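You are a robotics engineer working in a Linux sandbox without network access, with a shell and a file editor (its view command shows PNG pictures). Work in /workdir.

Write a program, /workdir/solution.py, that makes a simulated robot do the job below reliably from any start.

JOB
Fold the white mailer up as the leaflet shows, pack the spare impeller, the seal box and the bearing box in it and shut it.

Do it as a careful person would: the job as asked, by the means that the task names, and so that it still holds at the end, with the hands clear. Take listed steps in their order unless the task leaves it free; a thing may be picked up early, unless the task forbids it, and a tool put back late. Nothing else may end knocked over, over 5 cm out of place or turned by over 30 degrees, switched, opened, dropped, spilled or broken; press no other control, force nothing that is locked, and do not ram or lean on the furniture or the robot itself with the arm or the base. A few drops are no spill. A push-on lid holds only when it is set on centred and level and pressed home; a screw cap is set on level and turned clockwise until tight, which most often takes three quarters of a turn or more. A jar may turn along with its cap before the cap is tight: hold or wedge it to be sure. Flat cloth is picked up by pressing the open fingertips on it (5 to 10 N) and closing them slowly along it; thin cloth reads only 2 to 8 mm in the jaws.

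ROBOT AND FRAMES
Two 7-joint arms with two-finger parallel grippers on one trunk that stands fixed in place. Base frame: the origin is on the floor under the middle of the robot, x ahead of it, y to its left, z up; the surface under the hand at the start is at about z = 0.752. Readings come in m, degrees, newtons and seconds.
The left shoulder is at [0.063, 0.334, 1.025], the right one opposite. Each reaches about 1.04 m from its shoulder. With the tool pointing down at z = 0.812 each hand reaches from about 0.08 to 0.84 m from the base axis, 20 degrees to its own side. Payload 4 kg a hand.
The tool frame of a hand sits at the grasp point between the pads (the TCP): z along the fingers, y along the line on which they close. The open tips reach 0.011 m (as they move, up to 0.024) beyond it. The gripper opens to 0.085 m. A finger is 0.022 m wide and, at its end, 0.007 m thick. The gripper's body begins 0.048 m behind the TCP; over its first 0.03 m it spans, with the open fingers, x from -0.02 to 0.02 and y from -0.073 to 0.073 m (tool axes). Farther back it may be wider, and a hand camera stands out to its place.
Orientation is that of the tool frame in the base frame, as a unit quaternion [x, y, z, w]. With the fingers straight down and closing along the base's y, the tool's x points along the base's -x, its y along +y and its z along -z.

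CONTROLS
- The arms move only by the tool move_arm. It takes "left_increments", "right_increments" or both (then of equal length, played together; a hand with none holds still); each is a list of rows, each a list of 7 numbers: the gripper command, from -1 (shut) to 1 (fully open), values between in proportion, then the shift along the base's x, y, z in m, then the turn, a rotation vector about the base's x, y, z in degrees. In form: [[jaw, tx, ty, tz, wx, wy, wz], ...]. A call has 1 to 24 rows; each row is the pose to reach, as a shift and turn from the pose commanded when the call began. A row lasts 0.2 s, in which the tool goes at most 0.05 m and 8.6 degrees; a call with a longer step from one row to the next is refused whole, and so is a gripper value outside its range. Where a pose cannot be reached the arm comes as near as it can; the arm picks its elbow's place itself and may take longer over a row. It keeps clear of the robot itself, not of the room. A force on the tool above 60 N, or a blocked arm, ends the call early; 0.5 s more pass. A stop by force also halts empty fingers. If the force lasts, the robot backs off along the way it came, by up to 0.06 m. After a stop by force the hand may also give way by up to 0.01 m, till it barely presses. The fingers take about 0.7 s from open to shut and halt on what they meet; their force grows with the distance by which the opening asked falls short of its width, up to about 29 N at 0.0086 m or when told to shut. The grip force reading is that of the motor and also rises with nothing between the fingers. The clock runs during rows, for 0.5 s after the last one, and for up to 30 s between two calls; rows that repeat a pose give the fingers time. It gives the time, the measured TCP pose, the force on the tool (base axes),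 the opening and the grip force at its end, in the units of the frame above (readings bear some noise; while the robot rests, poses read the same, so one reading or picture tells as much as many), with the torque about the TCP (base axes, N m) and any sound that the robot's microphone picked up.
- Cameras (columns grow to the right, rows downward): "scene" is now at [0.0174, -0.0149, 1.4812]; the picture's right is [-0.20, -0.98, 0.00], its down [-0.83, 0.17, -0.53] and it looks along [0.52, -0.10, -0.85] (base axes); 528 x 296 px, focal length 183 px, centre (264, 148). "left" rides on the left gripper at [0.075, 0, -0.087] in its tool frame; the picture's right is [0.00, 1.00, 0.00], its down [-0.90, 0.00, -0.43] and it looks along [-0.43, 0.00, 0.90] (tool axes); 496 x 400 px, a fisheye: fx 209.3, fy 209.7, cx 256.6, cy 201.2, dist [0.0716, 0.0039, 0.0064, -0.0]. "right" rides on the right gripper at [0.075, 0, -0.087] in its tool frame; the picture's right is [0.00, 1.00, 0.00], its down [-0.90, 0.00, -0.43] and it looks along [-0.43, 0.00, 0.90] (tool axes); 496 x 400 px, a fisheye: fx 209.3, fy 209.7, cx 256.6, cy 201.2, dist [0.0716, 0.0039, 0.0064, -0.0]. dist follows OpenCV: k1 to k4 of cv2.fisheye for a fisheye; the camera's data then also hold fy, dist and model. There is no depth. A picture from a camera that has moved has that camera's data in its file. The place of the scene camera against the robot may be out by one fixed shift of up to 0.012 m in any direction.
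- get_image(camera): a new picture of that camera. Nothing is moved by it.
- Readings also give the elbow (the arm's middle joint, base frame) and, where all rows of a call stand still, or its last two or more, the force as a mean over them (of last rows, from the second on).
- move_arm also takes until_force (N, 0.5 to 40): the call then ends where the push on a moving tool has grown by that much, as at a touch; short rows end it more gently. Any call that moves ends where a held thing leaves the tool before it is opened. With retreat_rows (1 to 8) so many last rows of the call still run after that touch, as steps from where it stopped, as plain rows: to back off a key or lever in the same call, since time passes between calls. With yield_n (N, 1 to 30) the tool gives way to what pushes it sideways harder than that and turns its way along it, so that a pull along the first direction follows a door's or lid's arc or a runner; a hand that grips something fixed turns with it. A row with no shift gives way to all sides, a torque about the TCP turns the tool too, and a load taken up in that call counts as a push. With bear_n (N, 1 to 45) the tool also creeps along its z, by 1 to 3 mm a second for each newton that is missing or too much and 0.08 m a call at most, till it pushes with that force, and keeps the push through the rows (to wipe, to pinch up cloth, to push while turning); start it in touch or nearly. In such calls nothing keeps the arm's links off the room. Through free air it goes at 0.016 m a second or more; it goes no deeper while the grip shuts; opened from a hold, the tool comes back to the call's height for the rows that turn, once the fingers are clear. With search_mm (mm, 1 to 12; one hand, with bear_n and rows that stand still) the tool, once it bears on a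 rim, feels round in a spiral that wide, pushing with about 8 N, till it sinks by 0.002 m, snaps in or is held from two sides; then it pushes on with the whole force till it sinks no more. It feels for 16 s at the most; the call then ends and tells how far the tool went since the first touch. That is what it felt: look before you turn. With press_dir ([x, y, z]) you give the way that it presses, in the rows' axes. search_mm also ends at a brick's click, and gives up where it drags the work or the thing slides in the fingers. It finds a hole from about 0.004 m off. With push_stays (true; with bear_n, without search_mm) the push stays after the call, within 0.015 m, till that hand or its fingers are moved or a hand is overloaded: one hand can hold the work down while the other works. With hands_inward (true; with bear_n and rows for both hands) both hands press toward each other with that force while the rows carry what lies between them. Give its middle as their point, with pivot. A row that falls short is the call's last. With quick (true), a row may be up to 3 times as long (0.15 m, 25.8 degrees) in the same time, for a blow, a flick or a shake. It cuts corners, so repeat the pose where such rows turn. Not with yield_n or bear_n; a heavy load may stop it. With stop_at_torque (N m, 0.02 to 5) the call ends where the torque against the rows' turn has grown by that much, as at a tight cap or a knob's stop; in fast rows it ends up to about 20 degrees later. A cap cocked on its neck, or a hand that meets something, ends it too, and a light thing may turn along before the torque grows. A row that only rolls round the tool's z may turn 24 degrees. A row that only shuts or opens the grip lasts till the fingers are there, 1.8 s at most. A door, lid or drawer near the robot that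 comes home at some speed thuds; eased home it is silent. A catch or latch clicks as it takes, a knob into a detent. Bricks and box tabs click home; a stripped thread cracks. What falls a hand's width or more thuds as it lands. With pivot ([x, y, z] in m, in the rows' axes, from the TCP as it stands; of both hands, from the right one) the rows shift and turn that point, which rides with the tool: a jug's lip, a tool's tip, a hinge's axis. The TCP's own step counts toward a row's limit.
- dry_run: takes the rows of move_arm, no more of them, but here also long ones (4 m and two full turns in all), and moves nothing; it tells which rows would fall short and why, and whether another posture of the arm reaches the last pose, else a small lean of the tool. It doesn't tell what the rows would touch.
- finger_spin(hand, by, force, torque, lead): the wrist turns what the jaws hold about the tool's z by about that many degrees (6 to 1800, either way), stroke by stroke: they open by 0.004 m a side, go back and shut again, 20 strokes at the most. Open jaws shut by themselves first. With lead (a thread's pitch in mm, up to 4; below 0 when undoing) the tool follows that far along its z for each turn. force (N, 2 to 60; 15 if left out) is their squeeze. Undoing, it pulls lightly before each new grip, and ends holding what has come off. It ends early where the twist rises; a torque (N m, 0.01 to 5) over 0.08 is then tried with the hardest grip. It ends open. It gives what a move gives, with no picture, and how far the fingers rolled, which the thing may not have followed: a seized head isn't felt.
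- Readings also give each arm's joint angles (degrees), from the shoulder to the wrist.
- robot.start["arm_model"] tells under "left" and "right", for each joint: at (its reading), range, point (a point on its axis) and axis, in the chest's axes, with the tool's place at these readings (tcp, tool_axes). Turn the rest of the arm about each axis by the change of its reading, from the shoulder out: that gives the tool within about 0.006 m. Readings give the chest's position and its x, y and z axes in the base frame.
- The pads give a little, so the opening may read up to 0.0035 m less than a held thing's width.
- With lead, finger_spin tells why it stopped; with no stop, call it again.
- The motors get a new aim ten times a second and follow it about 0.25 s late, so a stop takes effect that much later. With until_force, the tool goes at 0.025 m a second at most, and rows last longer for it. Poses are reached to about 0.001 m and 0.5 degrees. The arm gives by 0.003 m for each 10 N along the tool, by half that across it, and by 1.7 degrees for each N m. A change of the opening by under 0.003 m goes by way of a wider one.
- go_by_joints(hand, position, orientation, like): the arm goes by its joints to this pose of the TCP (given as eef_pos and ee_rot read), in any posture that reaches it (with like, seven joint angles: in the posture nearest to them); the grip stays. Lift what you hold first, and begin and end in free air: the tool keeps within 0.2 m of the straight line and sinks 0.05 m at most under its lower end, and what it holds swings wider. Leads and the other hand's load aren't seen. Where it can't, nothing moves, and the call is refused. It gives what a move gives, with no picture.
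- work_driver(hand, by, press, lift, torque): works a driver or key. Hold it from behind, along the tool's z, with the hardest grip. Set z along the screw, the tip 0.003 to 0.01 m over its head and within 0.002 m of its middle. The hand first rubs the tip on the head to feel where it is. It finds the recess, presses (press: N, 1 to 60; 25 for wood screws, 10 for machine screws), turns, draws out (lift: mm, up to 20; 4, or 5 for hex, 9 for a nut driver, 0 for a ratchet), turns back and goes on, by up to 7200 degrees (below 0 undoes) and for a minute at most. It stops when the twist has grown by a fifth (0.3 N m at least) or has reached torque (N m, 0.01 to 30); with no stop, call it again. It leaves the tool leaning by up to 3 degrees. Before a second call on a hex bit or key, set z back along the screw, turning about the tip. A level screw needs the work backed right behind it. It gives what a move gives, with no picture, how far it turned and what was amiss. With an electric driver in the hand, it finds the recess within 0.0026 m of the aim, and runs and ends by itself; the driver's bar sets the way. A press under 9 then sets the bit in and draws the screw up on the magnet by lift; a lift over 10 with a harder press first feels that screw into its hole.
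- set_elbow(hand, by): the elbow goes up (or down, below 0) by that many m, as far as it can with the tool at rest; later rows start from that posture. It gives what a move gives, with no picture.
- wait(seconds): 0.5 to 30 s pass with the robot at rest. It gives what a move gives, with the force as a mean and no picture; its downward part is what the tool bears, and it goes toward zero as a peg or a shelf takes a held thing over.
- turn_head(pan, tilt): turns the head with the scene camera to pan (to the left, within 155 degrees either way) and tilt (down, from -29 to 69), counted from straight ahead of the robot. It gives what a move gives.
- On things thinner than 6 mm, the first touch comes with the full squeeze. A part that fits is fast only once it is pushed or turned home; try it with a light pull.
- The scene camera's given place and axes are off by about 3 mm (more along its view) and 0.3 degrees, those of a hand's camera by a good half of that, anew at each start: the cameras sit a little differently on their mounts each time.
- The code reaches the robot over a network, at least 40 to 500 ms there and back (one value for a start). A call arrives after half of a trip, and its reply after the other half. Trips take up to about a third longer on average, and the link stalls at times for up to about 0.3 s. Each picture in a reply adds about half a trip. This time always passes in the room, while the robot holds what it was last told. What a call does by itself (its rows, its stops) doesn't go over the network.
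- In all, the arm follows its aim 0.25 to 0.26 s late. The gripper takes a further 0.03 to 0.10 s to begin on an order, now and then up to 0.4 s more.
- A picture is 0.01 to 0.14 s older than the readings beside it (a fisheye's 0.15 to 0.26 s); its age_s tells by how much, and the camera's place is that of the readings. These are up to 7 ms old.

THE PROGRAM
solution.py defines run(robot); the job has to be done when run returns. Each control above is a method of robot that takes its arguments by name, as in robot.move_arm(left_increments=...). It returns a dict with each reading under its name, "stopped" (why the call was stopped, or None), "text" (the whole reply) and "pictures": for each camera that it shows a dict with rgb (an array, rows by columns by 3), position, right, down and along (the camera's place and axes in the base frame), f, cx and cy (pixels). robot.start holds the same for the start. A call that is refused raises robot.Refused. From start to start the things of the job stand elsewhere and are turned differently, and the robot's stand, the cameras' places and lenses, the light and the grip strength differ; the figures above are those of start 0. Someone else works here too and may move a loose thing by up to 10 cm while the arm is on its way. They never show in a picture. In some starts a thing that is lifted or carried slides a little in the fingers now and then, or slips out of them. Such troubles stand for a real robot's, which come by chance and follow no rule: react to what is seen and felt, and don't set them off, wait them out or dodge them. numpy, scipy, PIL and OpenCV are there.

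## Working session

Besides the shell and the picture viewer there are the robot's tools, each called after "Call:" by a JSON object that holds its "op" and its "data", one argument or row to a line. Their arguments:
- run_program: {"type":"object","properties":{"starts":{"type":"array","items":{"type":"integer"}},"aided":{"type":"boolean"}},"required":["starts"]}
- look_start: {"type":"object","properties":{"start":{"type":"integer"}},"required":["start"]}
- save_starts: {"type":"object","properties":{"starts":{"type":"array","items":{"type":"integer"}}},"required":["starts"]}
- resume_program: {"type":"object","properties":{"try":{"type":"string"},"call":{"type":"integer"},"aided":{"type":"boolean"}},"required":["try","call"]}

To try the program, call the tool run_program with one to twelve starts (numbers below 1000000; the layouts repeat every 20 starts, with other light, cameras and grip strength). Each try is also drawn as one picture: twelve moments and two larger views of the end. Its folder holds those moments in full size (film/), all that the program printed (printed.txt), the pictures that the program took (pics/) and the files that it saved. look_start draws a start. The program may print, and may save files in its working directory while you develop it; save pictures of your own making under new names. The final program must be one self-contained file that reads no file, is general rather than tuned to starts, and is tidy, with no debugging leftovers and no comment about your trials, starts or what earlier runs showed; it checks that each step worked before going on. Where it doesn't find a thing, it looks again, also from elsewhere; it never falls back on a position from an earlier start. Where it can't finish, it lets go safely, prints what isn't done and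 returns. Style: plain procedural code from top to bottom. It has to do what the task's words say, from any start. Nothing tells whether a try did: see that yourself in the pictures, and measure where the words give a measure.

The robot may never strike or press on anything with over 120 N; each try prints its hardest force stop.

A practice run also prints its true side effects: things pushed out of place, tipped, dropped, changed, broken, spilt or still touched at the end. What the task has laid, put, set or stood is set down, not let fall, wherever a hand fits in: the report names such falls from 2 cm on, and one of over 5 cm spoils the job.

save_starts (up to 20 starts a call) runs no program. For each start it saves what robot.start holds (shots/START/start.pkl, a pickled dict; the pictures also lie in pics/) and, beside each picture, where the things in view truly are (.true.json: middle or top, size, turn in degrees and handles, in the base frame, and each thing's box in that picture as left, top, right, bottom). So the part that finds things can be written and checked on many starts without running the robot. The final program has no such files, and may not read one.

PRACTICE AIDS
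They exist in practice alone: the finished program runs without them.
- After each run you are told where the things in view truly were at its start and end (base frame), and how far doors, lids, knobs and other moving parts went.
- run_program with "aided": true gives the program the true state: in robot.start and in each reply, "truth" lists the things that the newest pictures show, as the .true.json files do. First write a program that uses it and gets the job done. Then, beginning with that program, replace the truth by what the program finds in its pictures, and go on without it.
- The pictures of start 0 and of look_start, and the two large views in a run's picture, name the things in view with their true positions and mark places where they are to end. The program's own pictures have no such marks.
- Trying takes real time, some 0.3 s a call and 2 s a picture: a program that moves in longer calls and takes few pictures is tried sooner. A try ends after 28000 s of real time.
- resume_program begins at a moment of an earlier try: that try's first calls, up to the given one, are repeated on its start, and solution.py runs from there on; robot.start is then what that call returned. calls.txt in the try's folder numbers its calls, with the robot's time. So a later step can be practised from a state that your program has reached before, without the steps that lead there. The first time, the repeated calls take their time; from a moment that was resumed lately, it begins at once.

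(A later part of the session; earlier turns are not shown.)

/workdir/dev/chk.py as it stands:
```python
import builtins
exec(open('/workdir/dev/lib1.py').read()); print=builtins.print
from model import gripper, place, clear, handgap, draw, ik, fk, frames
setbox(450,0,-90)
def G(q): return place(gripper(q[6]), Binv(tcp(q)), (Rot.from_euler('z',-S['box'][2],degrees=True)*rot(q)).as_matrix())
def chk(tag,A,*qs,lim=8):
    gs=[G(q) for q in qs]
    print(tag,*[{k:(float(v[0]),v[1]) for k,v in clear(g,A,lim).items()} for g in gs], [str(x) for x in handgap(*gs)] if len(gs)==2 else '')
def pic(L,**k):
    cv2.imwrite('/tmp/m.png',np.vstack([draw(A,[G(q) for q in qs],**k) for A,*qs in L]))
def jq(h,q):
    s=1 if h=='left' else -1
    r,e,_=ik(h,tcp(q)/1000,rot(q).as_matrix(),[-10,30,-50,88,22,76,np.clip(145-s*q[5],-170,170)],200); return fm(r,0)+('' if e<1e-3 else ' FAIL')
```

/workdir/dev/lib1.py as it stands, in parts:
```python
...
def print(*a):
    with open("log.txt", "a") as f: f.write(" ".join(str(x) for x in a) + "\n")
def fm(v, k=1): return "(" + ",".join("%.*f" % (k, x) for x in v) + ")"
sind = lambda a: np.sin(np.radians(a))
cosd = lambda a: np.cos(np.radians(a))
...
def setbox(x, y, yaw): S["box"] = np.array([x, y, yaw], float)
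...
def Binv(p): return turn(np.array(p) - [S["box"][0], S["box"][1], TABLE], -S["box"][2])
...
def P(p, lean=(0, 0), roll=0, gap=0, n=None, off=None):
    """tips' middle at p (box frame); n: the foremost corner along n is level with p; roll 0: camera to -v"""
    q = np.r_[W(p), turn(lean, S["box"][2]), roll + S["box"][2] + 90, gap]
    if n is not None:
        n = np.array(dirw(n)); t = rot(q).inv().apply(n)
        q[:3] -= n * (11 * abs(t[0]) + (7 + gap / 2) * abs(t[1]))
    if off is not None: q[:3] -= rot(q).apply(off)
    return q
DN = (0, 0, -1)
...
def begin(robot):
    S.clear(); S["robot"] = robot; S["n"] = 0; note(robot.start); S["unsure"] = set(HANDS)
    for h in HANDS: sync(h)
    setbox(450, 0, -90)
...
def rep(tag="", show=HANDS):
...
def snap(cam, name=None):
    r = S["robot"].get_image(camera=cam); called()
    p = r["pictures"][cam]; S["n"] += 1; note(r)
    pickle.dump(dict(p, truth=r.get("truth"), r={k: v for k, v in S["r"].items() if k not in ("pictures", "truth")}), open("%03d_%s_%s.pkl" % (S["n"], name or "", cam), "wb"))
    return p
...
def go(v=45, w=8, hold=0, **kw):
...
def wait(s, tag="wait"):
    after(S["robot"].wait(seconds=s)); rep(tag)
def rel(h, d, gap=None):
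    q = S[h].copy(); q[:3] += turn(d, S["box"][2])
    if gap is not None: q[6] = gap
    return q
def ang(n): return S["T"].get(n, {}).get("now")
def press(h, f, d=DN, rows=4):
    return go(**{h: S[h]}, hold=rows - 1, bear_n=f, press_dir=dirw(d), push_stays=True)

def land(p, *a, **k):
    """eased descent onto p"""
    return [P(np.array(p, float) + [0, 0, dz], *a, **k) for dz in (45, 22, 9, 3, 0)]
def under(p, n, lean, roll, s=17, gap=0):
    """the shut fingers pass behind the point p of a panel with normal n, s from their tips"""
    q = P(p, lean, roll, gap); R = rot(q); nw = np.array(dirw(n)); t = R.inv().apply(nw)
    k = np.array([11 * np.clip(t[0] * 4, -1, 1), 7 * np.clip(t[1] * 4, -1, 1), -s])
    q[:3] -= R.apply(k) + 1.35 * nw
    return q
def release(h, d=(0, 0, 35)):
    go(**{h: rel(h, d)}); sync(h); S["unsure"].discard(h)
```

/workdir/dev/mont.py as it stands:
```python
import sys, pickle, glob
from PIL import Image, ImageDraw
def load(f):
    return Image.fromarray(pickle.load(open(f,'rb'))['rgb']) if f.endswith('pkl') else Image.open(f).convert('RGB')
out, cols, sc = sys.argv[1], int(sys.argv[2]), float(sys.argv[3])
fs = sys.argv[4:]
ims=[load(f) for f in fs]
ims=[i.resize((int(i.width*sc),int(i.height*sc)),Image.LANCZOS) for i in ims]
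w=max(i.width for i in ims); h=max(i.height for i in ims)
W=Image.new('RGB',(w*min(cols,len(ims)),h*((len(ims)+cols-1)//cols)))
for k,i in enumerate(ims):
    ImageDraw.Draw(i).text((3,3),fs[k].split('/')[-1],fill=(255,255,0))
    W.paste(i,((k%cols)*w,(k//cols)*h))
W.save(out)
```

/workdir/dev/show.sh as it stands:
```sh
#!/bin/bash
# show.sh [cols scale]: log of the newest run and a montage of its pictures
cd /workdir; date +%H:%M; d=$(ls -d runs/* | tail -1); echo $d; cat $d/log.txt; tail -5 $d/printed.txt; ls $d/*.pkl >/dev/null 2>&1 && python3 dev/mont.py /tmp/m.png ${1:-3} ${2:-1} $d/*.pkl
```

```bash
cd /workdir; cat > dev/e9.py <<'E'
def pt(th,U,r): return np.array([U,51.4+r*cosd(th),1.35+r*sind(th)])
def nn(th): return np.array([0,-sind(th),cosd(th)])
def main(robot):
    begin(robot); setbox(454,0,-91)
    def fw(ph,gap,r=45):
        a=0.45*ph
        return P([45,51.4-102.8*cosd(ph)+r*sind(a),1.35+102.8*sind(ph)+r*cosd(a)],(10,a),-90,gap)
    LE=(-52,0); H=(-25,15); RO=15
    go(right=[fw(0,40,130),fw(0,40,70),fw(0,40)], left=[P([-60,105,130],H,90),*land([-60,105,6],H,90,n=DN)])
    press("left",22)
    go(right=fw(0,0),hold=3); rep("pinch")
    go(right=[fw(a,0) for a in range(6,67,6)]); rep("66")
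    go(right=[fw(a,0) for a in range(58,29,-7)]); release("left",(-15,10,35))
    go(left=[rel("left",[-70,10,50]),P([-210,150,110],(-45,0),60),P([-210,245,80],LE,RO)]); rep("off")
    go(right=[fw(a,0) for a in range(21,-1,-7)],left=[P([-160,250,50],LE,RO),P([-125,250,20],LE,RO)]); rep("0")
    go(right=fw(0,30),hold=2); rep("open")
    H=(20,0)
    go(right=[fw(0,30,100),P([10,-22,110],H,n=DN),*land([10,-22,5],H,n=DN)]); rep("over")
    press("right",20); rep("press")
    go(left=[P([-85,252,16],LE,RO),P([-64,254,22],LE,RO)],v=25); rep("under"); snap("scene")
    def at(th,U,r,le): return under(pt(th,U,r),nn(th),le,RO,s=20) if U==-78 else P(pt(th,U,r)-1.35*nn(th),le,RO,n=nn(th))
    go(left=[at(*a) for a in((20,-78,208,LE),(30,-78,208,(-52,2)),(40,-78,208,(-52,4)))],v=30); rep("40")
    if (ang("back wall") or 50)<22: return
    go(left=[at(*a) for a in((52,-78,208,(-52,6)),(65,-78,208,(-52,10)),(76,-78,208,(-52,12)),(88,-55,200,(-50,14)))],v=30); rep("88"); snap("scene")
    H=(45,0)
    release("right"); go(right=[P([20,-22,110],(30,0),n=DN),P([150,-20,100],H,n=DN),*land([150,-20,8],H,n=DN)]); rep("moved")
    press("right",20); rep("press")
    go(left=[at(*a) for a in((98,-55,198,(-50,16)),(110,-55,192,(-48,20)),(123,-50,180,(-35,24)))],v=30); rep("123")
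    go(left=[at(*a) for a in((126,-40,140,(-15,24)),(127,-30,100,(-5,22)),(129,-30,62,(0,20)))],v=30); rep("129"); snap("scene")
    go(left=at(135,-30,62,(0,15)),v=6); rep("135")
    for t in (143,148,152):
        go(left=at(t,-30,62,(0,10)),v=4); rep(str(t))
    snap("scene")
    wait(15)
    go(left=[at(*a) for a in((135,-30,62,(0,15)),(129,-30,62,(0,20)),(127,-30,100,(-5,22)),(126,-40,140,(-15,24)),(123,-50,180,(-35,24)),(110,-55,192,(-48,20)),(95,-55,198,(-50,16)),(75,-55,200,(-50,14)))]); rep("rel"); wait(3)
    release("right",(20,0,35))
    go(left=[rel("left",[-90,10,20]),P([-250,50,200])],right=[P([230,-50,200])]); snap("scene"); rep("end")
E
cat dev/lib1.py dev/e9.py > solution.py
```

```text
(no output)
```

Call:
{"op": "resume_program", "data": {
  "try": "013_start14",
  "call": 26,
  "aided": true
}}

```text
start 14: the program ran to its end; ended at 82 s after 14 calls; force stops 0; side effects: kit mailer front is still touched; picture: runs/023_start14/film.png
truly, at the start (base frame, m): white mailer middle [0.436, -0.028, 0.753], turned -81.0 degrees; spare impeller middle [0.352, 0.368, 0.76], turned 37.0 degrees; white mailer inside top [0.44, -0.027, 0.755], turned -81.0 degrees; seal box middle [0.596, -0.29, 0.76], turned -121.0 degrees; bearing box middle [0.35, -0.283, 0.76], turned 121.0 degrees; white mailer right inner wall middle [0.469, -0.237, 0.753], turned to 0.0 degrees (shut 90.0, open 0.0); white mailer right wall top middle [0.463, -0.197, 0.753], turned to 0.0 degrees (shut 90.0, open 0.0); white mailer right outer wall middle [0.457, -0.157, 0.753], turned to -0.0 degrees (shut 90.0, open 0.0); white mailer right back ear middle [0.54, -0.125, 0.753], turned to 0.0 degrees (shut 90.0, open 0.0); white mailer left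 wall top middle [0.409, 0.142, 0.753], turned to 0.0 degrees (shut 90.0, open 0.0); white mailer left inner wall middle [0.403, 0.181, 0.753], turned to 0.0 degrees (shut 90.0, open 0.0); white mailer left outer wall middle [0.416, 0.102, 0.753], turned to -0.0 degrees (shut 90.0, open 0.0); white mailer right front ear middle [0.367, -0.153, 0.753], turned to -0.0 degrees (shut 90.0, open 0.0); white mailer left back ear middle [0.505, 0.097, 0.753], turned to 0.0 degrees (shut 90.0, open 0.0); white mailer right lid wing middle [0.626, -0.109, 0.753], turned to 0.0 degrees (shut 90.0, open 0.0); white mailer left front ear middle [0.332, 0.07, 0.753], turned to -0.0 degrees (shut 90.0, open 0.0)
truly, at the end (base frame, m): white mailer middle [0.452, 0.016, 0.753], turned -76.0 degrees; spare impeller middle [0.352, 0.368, 0.76], turned 37.0 degrees; white mailer inside top [0.456, 0.017, 0.755], turned -76.0 degrees; seal box middle [0.596, -0.29, 0.76], turned -121.0 degrees; bearing box middle [0.35, -0.283, 0.76], turned 121.0 degrees; white mailer front wall middle [0.434, 0.011, 0.77], turned to 153.1 degrees (shut 90.0, open 0.0); white mailer right front ear middle [0.451, -0.094, 0.784], turned to -44.5 degrees (shut 90.0, open 0.0); white mailer tuck flap middle [0.701, 0.076, 0.791], turned to -0.5 degrees (shut 90.0, open 0.0); white mailer right outer wall middle [0.483, -0.112, 0.754], turned to 0.1 degrees (shut 90.0, open 0.0); white mailer lid middle [0.621, 0.057, 0.777], turned to -2.2 degrees (shut 90.0, open 0.0); white mailer back wall middle [0.538, 0.037, 0.761], turned to 11.7 degrees (shut 90.0, open 0.0); white mailer left front ear middle [0.401, 0.113, 0.784], turned to -44.5 degrees (shut 90.0, open 0.0); white mailer right back ear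 middle [0.563, -0.073, 0.761], turned to 0.1 degrees (shut 90.0, open 0.0); white mailer right wall top middle [0.493, -0.151, 0.754], turned to -0.0 degrees (shut 90.0, open 0.0); white mailer left lid wing middle [0.594, 0.163, 0.777], turned to 0.9 degrees (shut 90.0, open 0.0); white mailer left outer wall middle [0.421, 0.143, 0.754], turned to 0.0 degrees (shut 90.0, open 0.0)
truly, parts that move: white mailer right inner wall turns from 90 (shut) to 0 (open) degrees: 0 at the start, 0 to 0 on the way, 0 at the end; white mailer right wall top turns from 90 (shut) to 0 (open) degrees: 0 at the start, 0 to 0 on the way, -0 at the end; white mailer right outer wall turns from 90 (shut) to 0 (open) degrees: -0 at the start, -0 to 0.4 on the way, 0.1 at the end; white mailer right back ear turns from 90 (shut) to 0 (open) degrees: 0 at the start, 0 to 0.1 on the way, 0.1 at the end; white mailer left wall top turns from 90 (shut) to 0 (open) degrees: 0 at the start, 0 to 0 on the way, 0 at the end; white mailer left inner wall turns from 90 (shut) to 0 (open) degrees: 0 at the start, 0 to 0 on the way, 0 at the end; white mailer left outer wall turns from 90 (shut) to 0 (open) degrees: -0 at the start, -0 to 1.2 on the way, 0 at the end; white mailer right front ear turns from 90 (shut) to 0 (open) degrees: -0 at the start, -44.5 to -0 on the way, -44.5 at the end
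```

```bash
cd /workdir; dev/show.sh 3 1
```

```text
17:34
runs/023_start14
pinch   L(-61,104,7)F(-4,-6,23) R(45,-52,46)F(2,1,-1)g3.1 | (-0,0,2) y-91 t0 fw=89 lfe=-16 rfe=-16 #3
66      L(-60,106,7)F(-2,-4,22) R(48,30,133)F(2,-1,-3)g3.1 | (4,31,49) y-89 t62 bw=61 fw=58 lbe=1 lfe=-16 llw=1 lid=1 rfe=-16 #4
off     L(-210,245,81)F(1,0,-1) R(46,-27,97)F(0,0,-0)g2.6 | (1,6,29) y-89 t29 bw=28 fw=74 lbe=1 lfe=-16 llw=1 rfe=-16 #7
0       L(-126,250,21)F(1,-1,-0) R(45,-51,47)F(-1,1,2)g2.6 | (1,0,2) y-91 t0 bw=21 fw=90 lbe=1 lfe=-16 llw=1 rfe=-16 #8
open    L(-126,250,21)F(0,-0,-0) R(45,-52,47)F(0,1,1)g30.1 | (1,1,13) y-91 t12 bw=20 fw=87 lbe=1 lfe=-16 llw=1 rfe=-16 #9
   resync right 18 (1,46,-43,110,35,23,118)
over    L(-126,249,22)F(0,-0,-0) R(9,-20,25)F(9,-7,37) | (-16,-2,1) y-76 t0 bw=6 fw=149 lfe=-25 llw=1 lid=-4 rfe=-25 #10
press   L(-126,250,21)F(-0,-1,-0) R(9,-20,25)F(3,-0,19) | (-16,-2,1) y-76 t0 bw=6 fw=150 lfe=-33 llw=1 lid=-4 rfe=-33 #11
under   L(-64,254,23)F(-0,1,0) R(9,-20,24)F(2,-2,19) | (-16,-2,1) y-76 t0 bw=6 fw=151 lfe=-37 llw=1 lid=-3 rfe=-37 #12
40      L(-68,219,114)F(-0,0,-0) R(9,-19,23)F(3,-1,18) | (-16,-2,1) y-76 t0 bw=12 fw=153 lfe=-44 llw=1 lid=-2 rfe=-44 #14
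```

```bash
cd /workdir; cat > dev/e9.py <<'E'
def pt(th,U,r): return np.array([U,51.4+r*cosd(th),1.35+r*sind(th)])
def nn(th): return np.array([0,-sind(th),cosd(th)])
def main(robot):
    begin(robot); setbox(454,0,-91)
    def fw(ph,gap,r=45):
        a=0.45*ph
        return P([45,51.4-102.8*cosd(ph)+r*sind(a),1.35+102.8*sind(ph)+r*cosd(a)],(10,a),-90,gap)
    LE=(52,0); H=(-25,15); RO=-15
    go(right=[fw(0,40,130),fw(0,40,70),fw(0,40)], left=[P([-60,105,130],H,90),*land([-60,105,6],H,90,n=DN)])
    press("left",22)
    go(right=fw(0,0),hold=3); rep("pinch")
    go(right=[fw(a,0) for a in range(6,67,6)]); rep("66")
    go(right=[fw(a,0) for a in range(58,29,-7)]); release("left",(-15,10,35))
    H=(-25,-10)
    go(left=[rel("left",[-40,0,70]),P([-130,40,150],(-30,0),45)]); rep("off")
    go(right=[fw(a,0) for a in range(21,-1,-7)],left=P([-100,0,130],H)); rep("0")
    go(left=[P([-55,-10,100],H),*land([-55,-10,6],H,n=DN)]); press("left",20); rep("press")
    go(right=fw(0,30),hold=2); rep("open")
    go(right=[fw(0,30,110),P([200,100,130],(35,0),-45),P([200,250,70],LE,RO),P([125,250,20],LE,RO)])
    go(right=[P([85,252,16],LE,RO),P([64,254,22],LE,RO)],v=25); rep("under"); snap("scene")
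    def at(th,U,r,le): return under(pt(th,U,r),nn(th),le,RO,s=20) if U==78 else P(pt(th,U,r)-1.35*nn(th),le,RO,n=nn(th))
    go(right=[at(*a) for a in((20,78,208,LE),(30,78,208,(52,2)),(40,78,208,(52,4)))],v=30); rep("40")
    if (ang("back wall") or 50)<22: return
    UP=[at(*a) for a in((52,78,208,(52,6)),(65,78,208,(52,10)),(76,78,208,(52,12)),(88,55,200,(50,14)),(100,55,198,(50,16)))]
    go(right=UP,v=30); rep("100"); snap("scene")
    go(right=UP[::-1][1:],v=30); rep("52")
    H=(-45,0)
    release("left"); go(left=[P([-65,-15,110],(-30,0),n=DN),P([-150,-20,100],H,n=DN),*land([-150,-20,8],H,n=DN)]); rep("moved")
    press("left",20); rep("press")
    go(right=UP+[at(*a) for a in((112,55,192,(48,20)),(126,50,180,(35,24)))],v=30); rep("126")
    go(right=[at(*a) for a in((127,40,140,(15,24)),(128,30,100,(5,22)),(129,30,62,(0,20)))],v=30); rep("129"); snap("scene")
    go(right=at(135,30,62,(0,15)),v=6); rep("135")
    for t in (143,148,152):
        go(right=at(t,30,62,(0,10)),v=4); rep(str(t))
    snap("scene")
    wait(15)
    go(right=[at(*a) for a in((135,30,62,(0,15)),(129,30,62,(0,20)),(127,30,100,(5,22)),(126,40,140,(15,24)),(123,50,180,(35,24)),(110,55,192,(48,20)),(95,55,198,(50,16)),(75,55,200,(50,14)))]); rep("rel"); wait(3)
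    release("left",(-20,0,35))
    go(right=[rel("right",[90,10,20]),P([250,50,200])],left=[P([-230,-50,200])]); snap("scene"); rep("end")
E
cat dev/lib1.py dev/e9.py > solution.py
```

```text
(no output)
```

Call:
{"op": "resume_program", "data": {
  "try": "013_start14",
  "call": 26,
  "aided": true
}}

```text
start 14: the program ran to its end; ended at 132 s after 35 calls; force stops 0; side effects: none; picture: runs/024_start14/film.png
truly, at the start (base frame, m): white mailer middle [0.436, -0.028, 0.753], turned -81.0 degrees; spare impeller middle [0.352, 0.368, 0.76], turned 37.0 degrees; white mailer inside top [0.44, -0.027, 0.755], turned -81.0 degrees; seal box middle [0.596, -0.29, 0.76], turned -121.0 degrees; bearing box middle [0.35, -0.283, 0.76], turned 121.0 degrees; white mailer right inner wall middle [0.469, -0.237, 0.753], turned to 0.0 degrees (shut 90.0, open 0.0); white mailer right wall top middle [0.463, -0.197, 0.753], turned to 0.0 degrees (shut 90.0, open 0.0); white mailer right outer wall middle [0.457, -0.157, 0.753], turned to -0.0 degrees (shut 90.0, open 0.0); white mailer right back ear middle [0.54, -0.125, 0.753], turned to 0.0 degrees (shut 90.0, open 0.0); white mailer left wall top middle [0.409, 0.142, 0.753], turned to 0.0 degrees (shut 90.0, open 0.0); white mailer left inner wall middle [0.403, 0.181, 0.753], turned to 0.0 degrees (shut 90.0, open 0.0); white mailer left outer wall middle [0.416, 0.102, 0.753], turned to -0.0 degrees (shut 90.0, open 0.0); white mailer right front ear middle [0.367, -0.153, 0.753], turned to -0.0 degrees (shut 90.0, open 0.0); white mailer left back ear middle [0.505, 0.097, 0.753], turned to 0.0 degrees (shut 90.0, open 0.0); white mailer right lid wing middle [0.626, -0.109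, 0.753], turned to 0.0 degrees (shut 90.0, open 0.0); white mailer left front ear middle [0.332, 0.07, 0.753], turned to -0.0 degrees (shut 90.0, open 0.0)
truly, at the end (base frame, m): white mailer middle [0.453, -0.001, 0.753], turned -91.0 degrees; spare impeller middle [0.352, 0.368, 0.76], turned 37.0 degrees; white mailer inside top [0.457, -0.001, 0.755], turned -91.0 degrees; seal box middle [0.596, -0.29, 0.76], turned -121.0 degrees; bearing box middle [0.35, -0.283, 0.76], turned 121.0 degrees; white mailer right lid wing middle [0.508, -0.111, 0.877], turned to 0.0 degrees (shut 90.0, open 0.0); white mailer left lid wing middle [0.511, 0.108, 0.877], turned to 0.7 degrees (shut 90.0, open 0.0); white mailer left front ear middle [0.39, 0.112, 0.788], turned to -15.4 degrees (shut 90.0, open 0.0); white mailer left inner wall middle [0.456, 0.211, 0.754], turned to -0.0 degrees (shut 90.0, open 0.0); white mailer right back ear middle [0.509, -0.114, 0.789], turned to -10.9 degrees (shut 90.0, open 0.0); white mailer right inner wall middle [0.449, -0.212, 0.754], turned to -0.0 degrees (shut 90.0, open 0.0); white mailer left wall top middle [0.455, 0.171, 0.754], turned to 1.2 degrees (shut 90.0, open 0.0); white mailer right wall top middle [0.45, -0.173, 0.754], turned to -0.0 degrees (shut 90.0, open 0.0); white mailer left back ear middle [0.512, 0.111, 0.789], turned to -10.9 degrees (shut 90.0, open 0.0); white mailer tuck flap middle [0.511, -0.002, 0.962], turned to 1.1 degrees (shut 90.0, open 0.0); white mailer left outer wall middle [0.455, 0.13, 0.753], turned to -0.0 degrees (shut 90.0, open 0.0)
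truly, parts that move: white mailer right inner wall turns from 90 (shut) to 0 (open) degrees: 0 at the start, 0 to 0 on the way, -0 at the end; white mailer right wall top turns from 90 (shut) to 0 (open) degrees: 0 at the start, 0 to 0 on the way, -0 at the end; white mailer right outer wall turns from 90 (shut) to 0 (open) degrees: -0 at the start, -0 to 0.4 on the way, 0.3 at the end; white mailer right back ear turns from 90 (shut) to 0 (open) degrees: 0 at the start, -25.2 to 0.1 on the way, -10.9 at the end; white mailer left wall top turns from 90 (shut) to 0 (open) degrees: 0 at the start, 0 to 1.2 on the way, 1.2 at the end; white mailer left inner wall turns from 90 (shut) to 0 (open) degrees: 0 at the start, 0 to 0 on the way, -0 at the end; white mailer left outer wall turns from 90 (shut) to 0 (open) degrees: -0 at the start, -0.1 to 1.3 on the way, -0 at the end; white mailer right front ear turns from 90 (shut) to 0 (open) degrees: -0 at the start, -15.5 to -0 on the way, -15.4 at the end
```

```bash
cd /workdir; dev/show.sh 3 1
```

```text
17:37
runs/024_start14
pinch   L(-61,104,7)F(-4,-6,23) R(45,-52,46)F(1,-0,0)g3.3 | (-0,0,2) y-91 t0 fw=90 lfe=-16 rfe=-16 #3
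66      L(-60,105,7)F(-3,-5,22) R(48,31,133)F(4,-1,-3)g3.3 | (3,31,49) y-89 t62 bw=61 fw=58 lbe=1 lfe=-16 llw=1 lid=1 rfe=-16 #4
off     L(-129,41,151)F(1,1,0) R(46,-27,96)F(0,0,-1)g2.8 | (1,6,28) y-89 t29 bw=28 fw=75 lbe=1 lfe=-16 rfe=-16 #7
0       L(-100,0,130)F(1,-1,-0) R(45,-52,48)F(-1,0,1)g2.8 | (-0,0,3) y-91 t1 bw=21 fw=90 lbe=1 lfe=-16 rfe=-16 #8
press   L(-55,-9,5)F(-2,-3,20) R(45,-52,46)F(2,0,-1)g2.8 | (1,-1,2) y-91 t0 bw=21 fw=90 lbe=1 lfe=-16 low=1 rfe=-16 #10
open    L(-55,-9,5)F(-2,-3,21) R(45,-52,47)F(-0,-0,0)g30.0 | (1,-1,1) y-91 t0 bw=21 fw=88 lbe=1 lfe=-16 rfe=-16 #11
under   L(-54,-9,5)F(-1,-4,19) R(64,254,23)F(0,0,0) | (1,0,1) y-91 t0 bw=21 fw=88 lbe=1 lfe=-16 #13
40      L(-54,-9,5)F(-2,-3,20) R(68,218,115)F(-0,0,-1) | (1,0,1) y-91 t0 bw=38 fw=88 lbe=1 lfe=-16 llw=1 lid=3 #15
100     L(-54,-9,5)F(-2,-3,20) R(56,30,198)F(0,1,-1) | (1,0,1) y-91 t0 bw=95 fw=88 lbe=1 lfe=-16 llw=1 lid=8 tf=1 #16
52      L(-54,-9,5)F(-2,-3,20) R(67,187,144)F(1,0,-1) | (1,0,1) y-91 t0 bw=50 fw=88 lbe=1 lfe=-16 llw=1 lid=2 tf=1 #18
moved   L(-150,-21,13)F(-0,-0,-0) R(68,187,144)F(-0,0,0) | (0,-1,2) y-91 t0 fw=88 lbe=1 lfe=-16 llw=1 lid=2 tf=1 #20
press   L(-150,-20,6)F(-2,-2,20) R(68,187,145)F(-0,0,-1) | (0,-1,2) y-91 t0 fw=88 lbe=1 lfe=-16 llw=1 lwt=1 lid=2 tf=1 #21
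126     L(-150,-20,6)F(-2,-2,20) R(50,-46,154)F(1,1,2) | (0,-1,2) y-91 t0 fw=88 lbe=1 lfe=-15 llw=1 lwt=1 lid=6 rfe=-15 tf=1 #22
129     L(-150,-20,6)F(-2,-3,21) R(31,20,54)F(0,1,2) | (1,-1,2) y-91 t0 bw=127 fw=88 lbe=1 lfe=-15 llw=1 lwt=1 lid=1 #23
135     L(-150,-20,6)F(-2,-2,20) R(30,13,51)F(-2,2,1) | (1,-1,2) y-91 t0 bw=134 fw=88 lfe=-15 llw=1 lwt=1 lid=1 #25
143     L(-150,-20,6)F(-2,-3,21) R(30,9,48)F(1,4,4) | (1,-1,2) y-91 t0 bw=138 fw=88 lbe=-4 lfe=-15 llw=1 lwt=1 lid=1 rbe=-3 #26
148     L(-150,-20,6)F(-3,-2,21) R(30,7,44)F(2,6,8) | (1,-1,2) y-91 t0 bw=142 fw=88 lbe=-8 lfe=-15 llw=1 lwt=1 lid=1 rbe=-8 #27
152     L(-150,-20,6)F(-2,-2,20) R(30,4,42)F(2,5,11) | (1,-1,1) y-91 t0 bw=144 fw=85 lbe=-15 lfe=-15 llw=1 lwt=1 rbe=-15 #28
wait    L(-150,-20,6)F(-2,-2,19) R(30,2,39)F(1,4,7) | (1,-1,2) y-91 t0 bw=147 fw=79 lbe=-25 lfe=-15 llw=1 lwt=1 rbe=-25 #30
rel     L(-150,-20,6)F(-2,-1,20) R(54,116,191)F(-0,-0,-0) | (1,-1,2) y-91 t0 bw=87 fw=79 lbe=-11 lfe=-15 llw=1 lwt=1 lid=2 tf=1 #31
wait    L(-150,-20,6)F(-2,-1,20) R(55,115,191)F(-0,-0,0) | (1,-1,2) y-91 t0 bw=87 fw=79 lbe=-11 lfe=-15 llw=1 lwt=1 lid=2 tf=1 #32
end     L(-231,-52,201)F(-1,0,0) R(250,51,201)F(-0,0,1) | (1,-1,1) y-91 t0 lbe=-11 lfe=-15 llw=1 lwt=1 rbe=-11 tf=1 #35
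```

```bash
cd /workdir/dev; cat > t.py <<'E'
from chk import *
H=P([-15,-5,2.7],(-25,-10),n=DN)
def ear(ph,e,r=33,z=17,le=54):
    n=np.array([-sind(ph),-e*cosd(ph),0])
    return P(np.array([90+r*cosd(ph),e*(51.4-r*sind(ph)),z])-1.35*n,(le,0),-10,n=n)
for e,k in((1,'rbe'),(-1,'rfe')):
  for ph in(-30,-12,10,30,60,90,110,130,150):
    A=dict(fw=88,bw=88,rbe=90 if e<0 else 0,rfe=-15); A[k]=max(ph,-12)
    q=ear(ph,e); chk((k,ph),A,q,H,lim=12); print('   ',fm(Binv(q[:3]),0),jq('right',q))
E
python3 t.py | sed "s/{'floor': (0.[0-9], 'pad.'), 'table.*} / /" | paste - -
```

```text
('rbe', -30) {'rbe': (-2.3, 'ikn+'), 'table': (9.7, 'pad-')} {'floor': (-0.1, 'pad+'), 'table': (2.4, 'pad+')} ['132.6', 'pad+', 'pad-']	    (112,79,17) (-41,79,-62,99,14,31,168)
('rbe', -12) {'rbe': (-3.5, 'pad-'), 'row': (11.7, 'pad-'), 'table': (9.7, 'pad-')} {'floor': (-0.1, 'pad+'), 'table': (2.4, 'pad+')} ['135.8', 'pad+', 'pad-']	    (119,72,17) (-42,78,-62,101,14,31,169)
('rbe', 10) {'rbe': (-0.2, 'pad-'), 'row': (9.0, 'pad-'), 'rlw': (8.0, 'out+'), 'table': (9.7, 'pad-')} {'floor': (-0.1, 'pad+'), 'table': (2.4, 'pad+')} ['135.8', 'pad+', 'pad-']	    (125,58,17) (-44,78,-61,103,14,30,169)
('rbe', 30) {'rbe': (-0.5, 'pad+'), 'row': (7.2, 'pad-'), 'rlw': (9.6, 'out+'), 'table': (9.7, 'pad-')} {'floor': (-0.1, 'pad+'), 'table': (2.4, 'pad+')} ['132.3', 'pad+', 'pad-']	    (125,46,17) (-45,78,-61,106,14,28,169)
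('rbe', 60) {'rbe': (-0.5, 'pad+'), 'row': (7.1, 'pad-'), 'rlw': (5.2, 'out+'), 'table': (9.7, 'pad-')} {'floor': (-0.1, 'pad+'), 'table': (2.4, 'pad+')} ['120.5', 'pad+', 'pad-']	    (116,28,17) (-44,77,-61,110,15,25,168)
('rbe', 90) {'floor': (10.3, 'pad-'), 'rbe': (0.1, 'pad+'), 'row': (7.1, 'pad-'), 'rlw': (11.7, 'out+'), 'table': (9.7, 'pad-')} {'floor': (-0.1, 'pad+'), 'table': (2.4, 'pad+')} ['100.8', 'pad+', 'pad-']	    (97,18,17) (-42,77,-61,112,16,21,166)
('rbe', 110) {'floor': (7.1, 'pad-'), 'rbe': (0.1, 'pad+'), 'row': (7.3, 'pad-'), 'table': (9.7, 'pad-')} {'floor': (-0.1, 'pad+'), 'table': (2.4, 'pad+')} ['90.8', 'pad+', 'pad-']	    (86,18,17) (-41,77,-60,112,16,19,165)
('rbe', 130) {'floor': (7.2, 'pad-'), 'rbe': (0.4, 'pad+'), 'row': (11.9, 'pad-'), 'rlw': (9.2, 'base'), 'table': (9.7, 'pad-')} {'floor': (-0.1, 'pad+'), 'table': (2.4, 'pad+')} ['82.0', 'pad+', 'pad-']	    (77,19,17) (-40,77,-60,112,16,19,164)
('rbe', 150) {'floor': (7.1, 'pad-'), 'bw': (8.3, 'ikn+'), 'rbe': (0.5, 'pad+'), 'rlw': (1.3, 'base'), 'table': (9.7, 'pad-')} {'floor': (-0.1, 'pad+'), 'table': (2.4, 'pad+')} ['73.0', 'pad+', 'pad-']	    (68,23,17) (-38,77,-61,111,16,18,163)
('rfe', -30) {'rfe': (-3.3, 'fin+'), 'table': (9.7, 'pad-')} {'floor': (-0.1, 'pad+'), 'table': (2.4, 'pad+')} ['128.1', 'pad+', 'fin-']	    (112,-79,17) (-49,75,-57,129,18,9,167)
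('rfe', -12) {'rfe': (-4.8, 'pad+'), 'row': (9.8, 'pad-'), 'table': (9.7, 'pad-')} {'floor': (-0.1, 'pad+'), 'table': (2.4, 'pad+')} ['132.3', 'pad+', 'pad-']	    (120,-71,17) (-50,75,-57,128,18,11,168)
('rfe', 10) {'rfe': (-0.4, 'pad+'), 'row': (7.1, 'pad-'), 'table': (9.7, 'pad-')} {'floor': (-0.1, 'pad+'), 'table': (2.4, 'pad+')} ['134.1', 'pad+', 'pad-']	    (125,-59,17) (-50,75,-58,126,17,14,169)
('rfe', 30) {'rfe': (-0.4, 'pad+'), 'row': (7.1, 'pad-'), 'table': (9.7, 'pad-')} {'floor': (-0.1, 'pad+'), 'table': (2.4, 'pad+')} ['132.0', 'pad+', 'pad-']	    (125,-46,17) (-50,75,-58,123,17,16,169)
('rfe', 60) {'rfe': (-0.4, 'pad+'), 'row': (7.0, 'pad-'), 'table': (9.7, 'pad-')} {'floor': (-0.1, 'pad+'), 'table': (2.4, 'pad+')} ['120.2', 'pad+', 'pad-']	    (115,-28,17) (-47,76,-59,120,17,17,168)
('rfe', 90) {'floor': (10.4, 'pad-'), 'rbe': (9.6, 'pad+'), 'rfe': (-0.2, 'pad+'), 'row': (7.1, 'pad-'), 'table': (9.7, 'pad-')} {'floor': (-0.1, 'pad+'), 'table': (2.4, 'pad+')} ['101.1', 'pad+', 'pad-']	    (97,-18,17) (-44,76,-59,119,17,15,166)
('rfe', 110) {'floor': (7.1, 'pad-'), 'rbe': (7.9, 'pad+'), 'rfe': (0.1, 'pad+'), 'row': (7.1, 'pad-'), 'table': (9.7, 'pad-')} {'floor': (-0.1, 'pad+'), 'table': (2.4, 'pad+')} ['92.3', 'pad+', 'pad-']	    (88,-17,17) (-43,76,-59,119,17,14,165)
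('rfe', 130) {'floor': (7.1, 'pad-'), 'rbe': (9.8, 'pad+'), 'rfe': (0.4, 'pad+'), 'row': (11.8, 'pad-'), 'table': (9.7, 'pad-')} {'floor': (-0.1, 'pad+'), 'table': (2.4, 'pad+')} ['82.5', 'pad+', 'pad-']	    (78,-19,17) (-41,76,-59,119,17,13,163)
('rfe', 150) {'floor': (7.1, 'pad-'), 'fw': (10.5, 'ikn+'), 'rbe': (7.8, 'ikn+'), 'rfe': (0.6, 'pad+'), 'table': (9.7, 'pad-')} {'floor': (-0.1, 'pad+'), 'table': (2.4, 'pad+')} ['73.1', 'pad+', 'pad-']	    (68,-24,17) (-40,76,-59,120,18,11,162)
```

```bash
cd /workdir; ls; ls dev; cat dev/lib1.py
```

```text
dev
pics
runs
shots
solution.py
start0
cam.py
chk.py
e1.py
e2.py
e3.py
e4.py
e5.py
e6.py
e7.py
e8.py
e9.py
lib0.py
lib1.py
model.py
mont.py
show.sh
t.py
import numpy as np, cv2, pickle
from scipy.spatial.transform import Rotation as Rot
np.set_printoptions(precision=1, suppress=True, linewidth=160)
HANDS = ("left", "right")
DOWN = Rot.from_quat([0, 1, 0, 0])
TABLE = 752.0
S = {}
class Short(Exception): pass
def run(robot):
    try: main(robot)
    except Short: rep('SHORT'); snap('scene')
def print(*a):
    with open("log.txt", "a") as f: f.write(" ".join(str(x) for x in a) + "\n")
def fm(v, k=1): return "(" + ",".join("%.*f" % (k, x) for x in v) + ")"
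sind = lambda a: np.sin(np.radians(a))
cosd = lambda a: np.cos(np.radians(a))
def turn(p, a):
    p = np.array(p, float); x, y = p[..., 0].copy(), p[..., 1].copy()
    p[..., 0] = x * cosd(a) - y * sind(a); p[..., 1] = x * sind(a) + y * cosd(a)
    return p
def setbox(x, y, yaw): S["box"] = np.array([x, y, yaw], float)
def W(p): return turn(p, S["box"][2]) + [S["box"][0], S["box"][1], TABLE]
def Binv(p): return turn(np.array(p) - [S["box"][0], S["box"][1], TABLE], -S["box"][2])
def dirw(d):
    d = turn(d, S["box"][2]); return [float(x) for x in d / np.linalg.norm(d)]
def tiplen(gap): return (np.sqrt(57.1**2 - (gap / 2 - 5.0) ** 2) - 43) * 0.94 + 11
def rot(q): return Rot.from_rotvec([-q[4], q[3], 0], degrees=True) * Rot.from_euler("z", q[5], degrees=True) * DOWN
def tcp(q): return q[:3] - rot(q).apply([0, 0, tiplen(q[6])])
def P(p, lean=(0, 0), roll=0, gap=0, n=None, off=None):
    """tips' middle at p (box frame); n: the foremost corner along n is level with p; roll 0: camera to -v"""
    q = np.r_[W(p), turn(lean, S["box"][2]), roll + S["box"][2] + 90, gap]
    if n is not None:
        n = np.array(dirw(n)); t = rot(q).inv().apply(n)
        q[:3] -= n * (11 * abs(t[0]) + (7 + gap / 2) * abs(t[1]))
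    if off is not None: q[:3] -= rot(q).apply(off)
    return q
DN = (0, 0, -1)
def measured(h):
    r = S["r"]; R = Rot.from_quat(r[h + "_ee_rot"]); gap = max(0.0, r[h + "_finger_gap"] * 1000)
    up = -R.apply([0, 0, 1]); lean = up[:2] / (np.hypot(*up[:2]) + 1e-9) * np.degrees(np.arccos(np.clip(up[2], -1, 1)))
    psi = (Rot.from_rotvec([-lean[1], lean[0], 0], degrees=True).inv() * R * DOWN.inv()).as_rotvec(degrees=True)[2]
    s = 1 if h == "left" else -1
    near = S[h][5] if h in S else s * (145 - r[h + "_joint angles"][6])
    psi += 360 * round((near - psi) / 360)
    return np.r_[np.array(r[h + "_eef_pos"]) * 1000 + R.apply([0, 0, tiplen(gap)]), lean, psi, min(gap, 85)]
def sync(h):
    q = measured(h)
    if h in S:
        q[:3] += rot(q).apply([0, 0, tiplen(S[h][6]) - tiplen(q[6])]); q[6] = S[h][6]
    S[h] = q
def note(r):
    S["r"] = dict(S.get("r", {}), **{k: v for k, v in r.items() if k != "truth"})
    S["T"] = {t["name"].replace("white mailer ", ""): t for t in (r.get("truth") or [])}
def begin(robot):
    S.clear(); S["robot"] = robot; S["n"] = 0; note(robot.start); S["unsure"] = set(HANDS)
    for h in HANDS: sync(h)
    setbox(450, 0, -90)
def truebox():
    m = S["T"]["white mailer"]; setbox(m["centre"][0] * 1000, m["centre"][1] * 1000, m["yaw"])
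def rep(tag="", show=HANDS):
    r = S["r"]; s = "%-7s" % tag
    for h in show:
        q = measured(h)
        s += " %s%sF%s" % (h[0].upper(), fm(Binv(q[:3]), 0), fm(turn(r[h + "_ft_force"], -S["box"][2]), 0))
        if q[6] > 0.5: s += "g%.1f" % q[6]
    T = S["T"]
    if T:
        m = T.get("white mailer")
        s += " | " + ("%s y%.0f t%.0f " % (fm(Binv(np.array(m["centre"]) * 1000), 0), m["yaw"], m["tilt"]) if m else "") + " ".join("%s=%.0f" % ("".join(w[0] for w in n.split()) if n != "lid" else n, t["now"]) for n, t in sorted(T.items()) if abs(t.get("now", 0)) > 0.6)
    print(s + " #%d" % S.get("calls", 0))
def called(): S["calls"] = S.get("calls", 0) + 1
def snap(cam, name=None):
    r = S["robot"].get_image(camera=cam); called()
    p = r["pictures"][cam]; S["n"] += 1; note(r)
    pickle.dump(dict(p, truth=r.get("truth"), r={k: v for k, v in S["r"].items() if k not in ("pictures", "truth")}), open("%03d_%s_%s.pkl" % (S["n"], name or "", cam), "wb"))
    return p
def after(r):
    note(r); called()
    extra = [l for l in r["text"].split("\n") if not l.startswith(("t:", "left", "right", "chest", "head", "stops so far", "stopped"))]
    with open("full.txt", "a") as f: f.write("%d %.1f %s %s\n" % (S["calls"], r["t"], fm(r["left_joint angles"], 0), fm(r["right_joint angles"], 0)))
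    if extra: print("   TEXT", extra)
    if r["stopped"]: print("   STOP", r["stopped"])
def go(v=45, w=8, hold=0, **kw):
    tg = {h: np.atleast_2d(kw.pop(h)) for h in HANDS if h in kw}
    path = {h: [S[h]] for h in tg}
    for i in range(max(len(t) for t in tg.values())):
        nx = {h: t[min(i, len(t) - 1)] for h, t in tg.items()}
        n = 1
        for h in tg:
            d = nx[h] - path[h][-1]; ang = np.hypot(*d[3:5]) * 1.0 + abs(d[5]) if np.hypot(*d[3:5]) > 0.5 and np.hypot(*nx[h][3:5]) + np.hypot(*path[h][-1][3:5]) > 60 else np.linalg.norm(d[3:6]) * 1.05
            n = max(n, int(np.ceil((np.linalg.norm(d[:3]) + 0.4 * np.hypot(*d[3:5])) / v)), int(np.ceil(ang / w)))
        for h in tg: path[h] += list(np.linspace(path[h][-1], nx[h], n + 1)[1:])
    path = {h: L[1:] + [L[-1]] * hold for h, L in path.items()}
    for i in range(0, len(next(iter(path.values()))), 24):
        a = {h + "_increments": [[float(q[6] / 42.5 - 1)] + [float(x) for x in (tcp(q) - tcp(S[h])) / 1000] + [float(x) for x in (rot(q) * rot(S[h]).inv()).as_rotvec(degrees=True)] for q in L[i:i + 24]] for h, L in path.items()}
        r = S["robot"].move_arm(**a, **kw); after(r)
        for h, L in path.items():
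            S[h] = L[i:i + 24][-1]
            err = np.linalg.norm(tcp(S[h]) - np.array(r[h + "_eef_pos"]) * 1000)
            if r["stopped"] or kw.get("bear_n") or err > 16:
                if not kw.get("bear_n"): print("   resync", h, "%.0f" % err, fm(r[h + "_joint angles"], 0))
                if err > 25 and not kw.get("bear_n"): raise Short
                sync(h); S["unsure"].add(h)
            elif h in S["unsure"] and np.linalg.norm(r[h + "_ft_force"]) < 3 and S[h][2] > TABLE + 15:
                if err > 1.5: sync(h)
                S["unsure"].discard(h)
        if r["stopped"]: break
    return r
def joints(h, q, like=(-10, 30, -50, 88, 22, 76)):
    s = 1 if h == "left" else -1
    r = S["robot"].go_by_joints(hand=h, position=[float(x) for x in tcp(q) / 1000], orientation=[float(x) for x in rot(q).as_quat()], like=list(like) + [float(np.clip(145 - s * q[5], -170, 170))])
    after(r); g = S[h][6]; S[h] = np.array(q); S[h][:3] += rot(q).apply([0, 0, tiplen(g) - tiplen(q[6])]); S[h][6] = g; S["unsure"].discard(h)
def wait(s, tag="wait"):
    after(S["robot"].wait(seconds=s)); rep(tag)
def rel(h, d, gap=None):
    q = S[h].copy(); q[:3] += turn(d, S["box"][2])
    if gap is not None: q[6] = gap
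    return q
def ang(n): return S["T"].get(n, {}).get("now")
def press(h, f, d=DN, rows=4):
    return go(**{h: S[h]}, hold=rows - 1, bear_n=f, press_dir=dirw(d), push_stays=True)

def land(p, *a, **k):
    """eased descent onto p"""
    return [P(np.array(p, float) + [0, 0, dz], *a, **k) for dz in (45, 22, 9, 3, 0)]
def under(p, n, lean, roll, s=17, gap=0):
    """the shut fingers pass behind the point p of a panel with normal n, s from their tips"""
    q = P(p, lean, roll, gap); R = rot(q); nw = np.array(dirw(n)); t = R.inv().apply(nw)
    k = np.array([11 * np.clip(t[0] * 4, -1, 1), 7 * np.clip(t[1] * 4, -1, 1), -s])
    q[:3] -= R.apply(k) + 1.35 * nw
    return q
def release(h, d=(0, 0, 35)):
    go(**{h: rel(h, d)}); sync(h); S["unsure"].discard(h)
```

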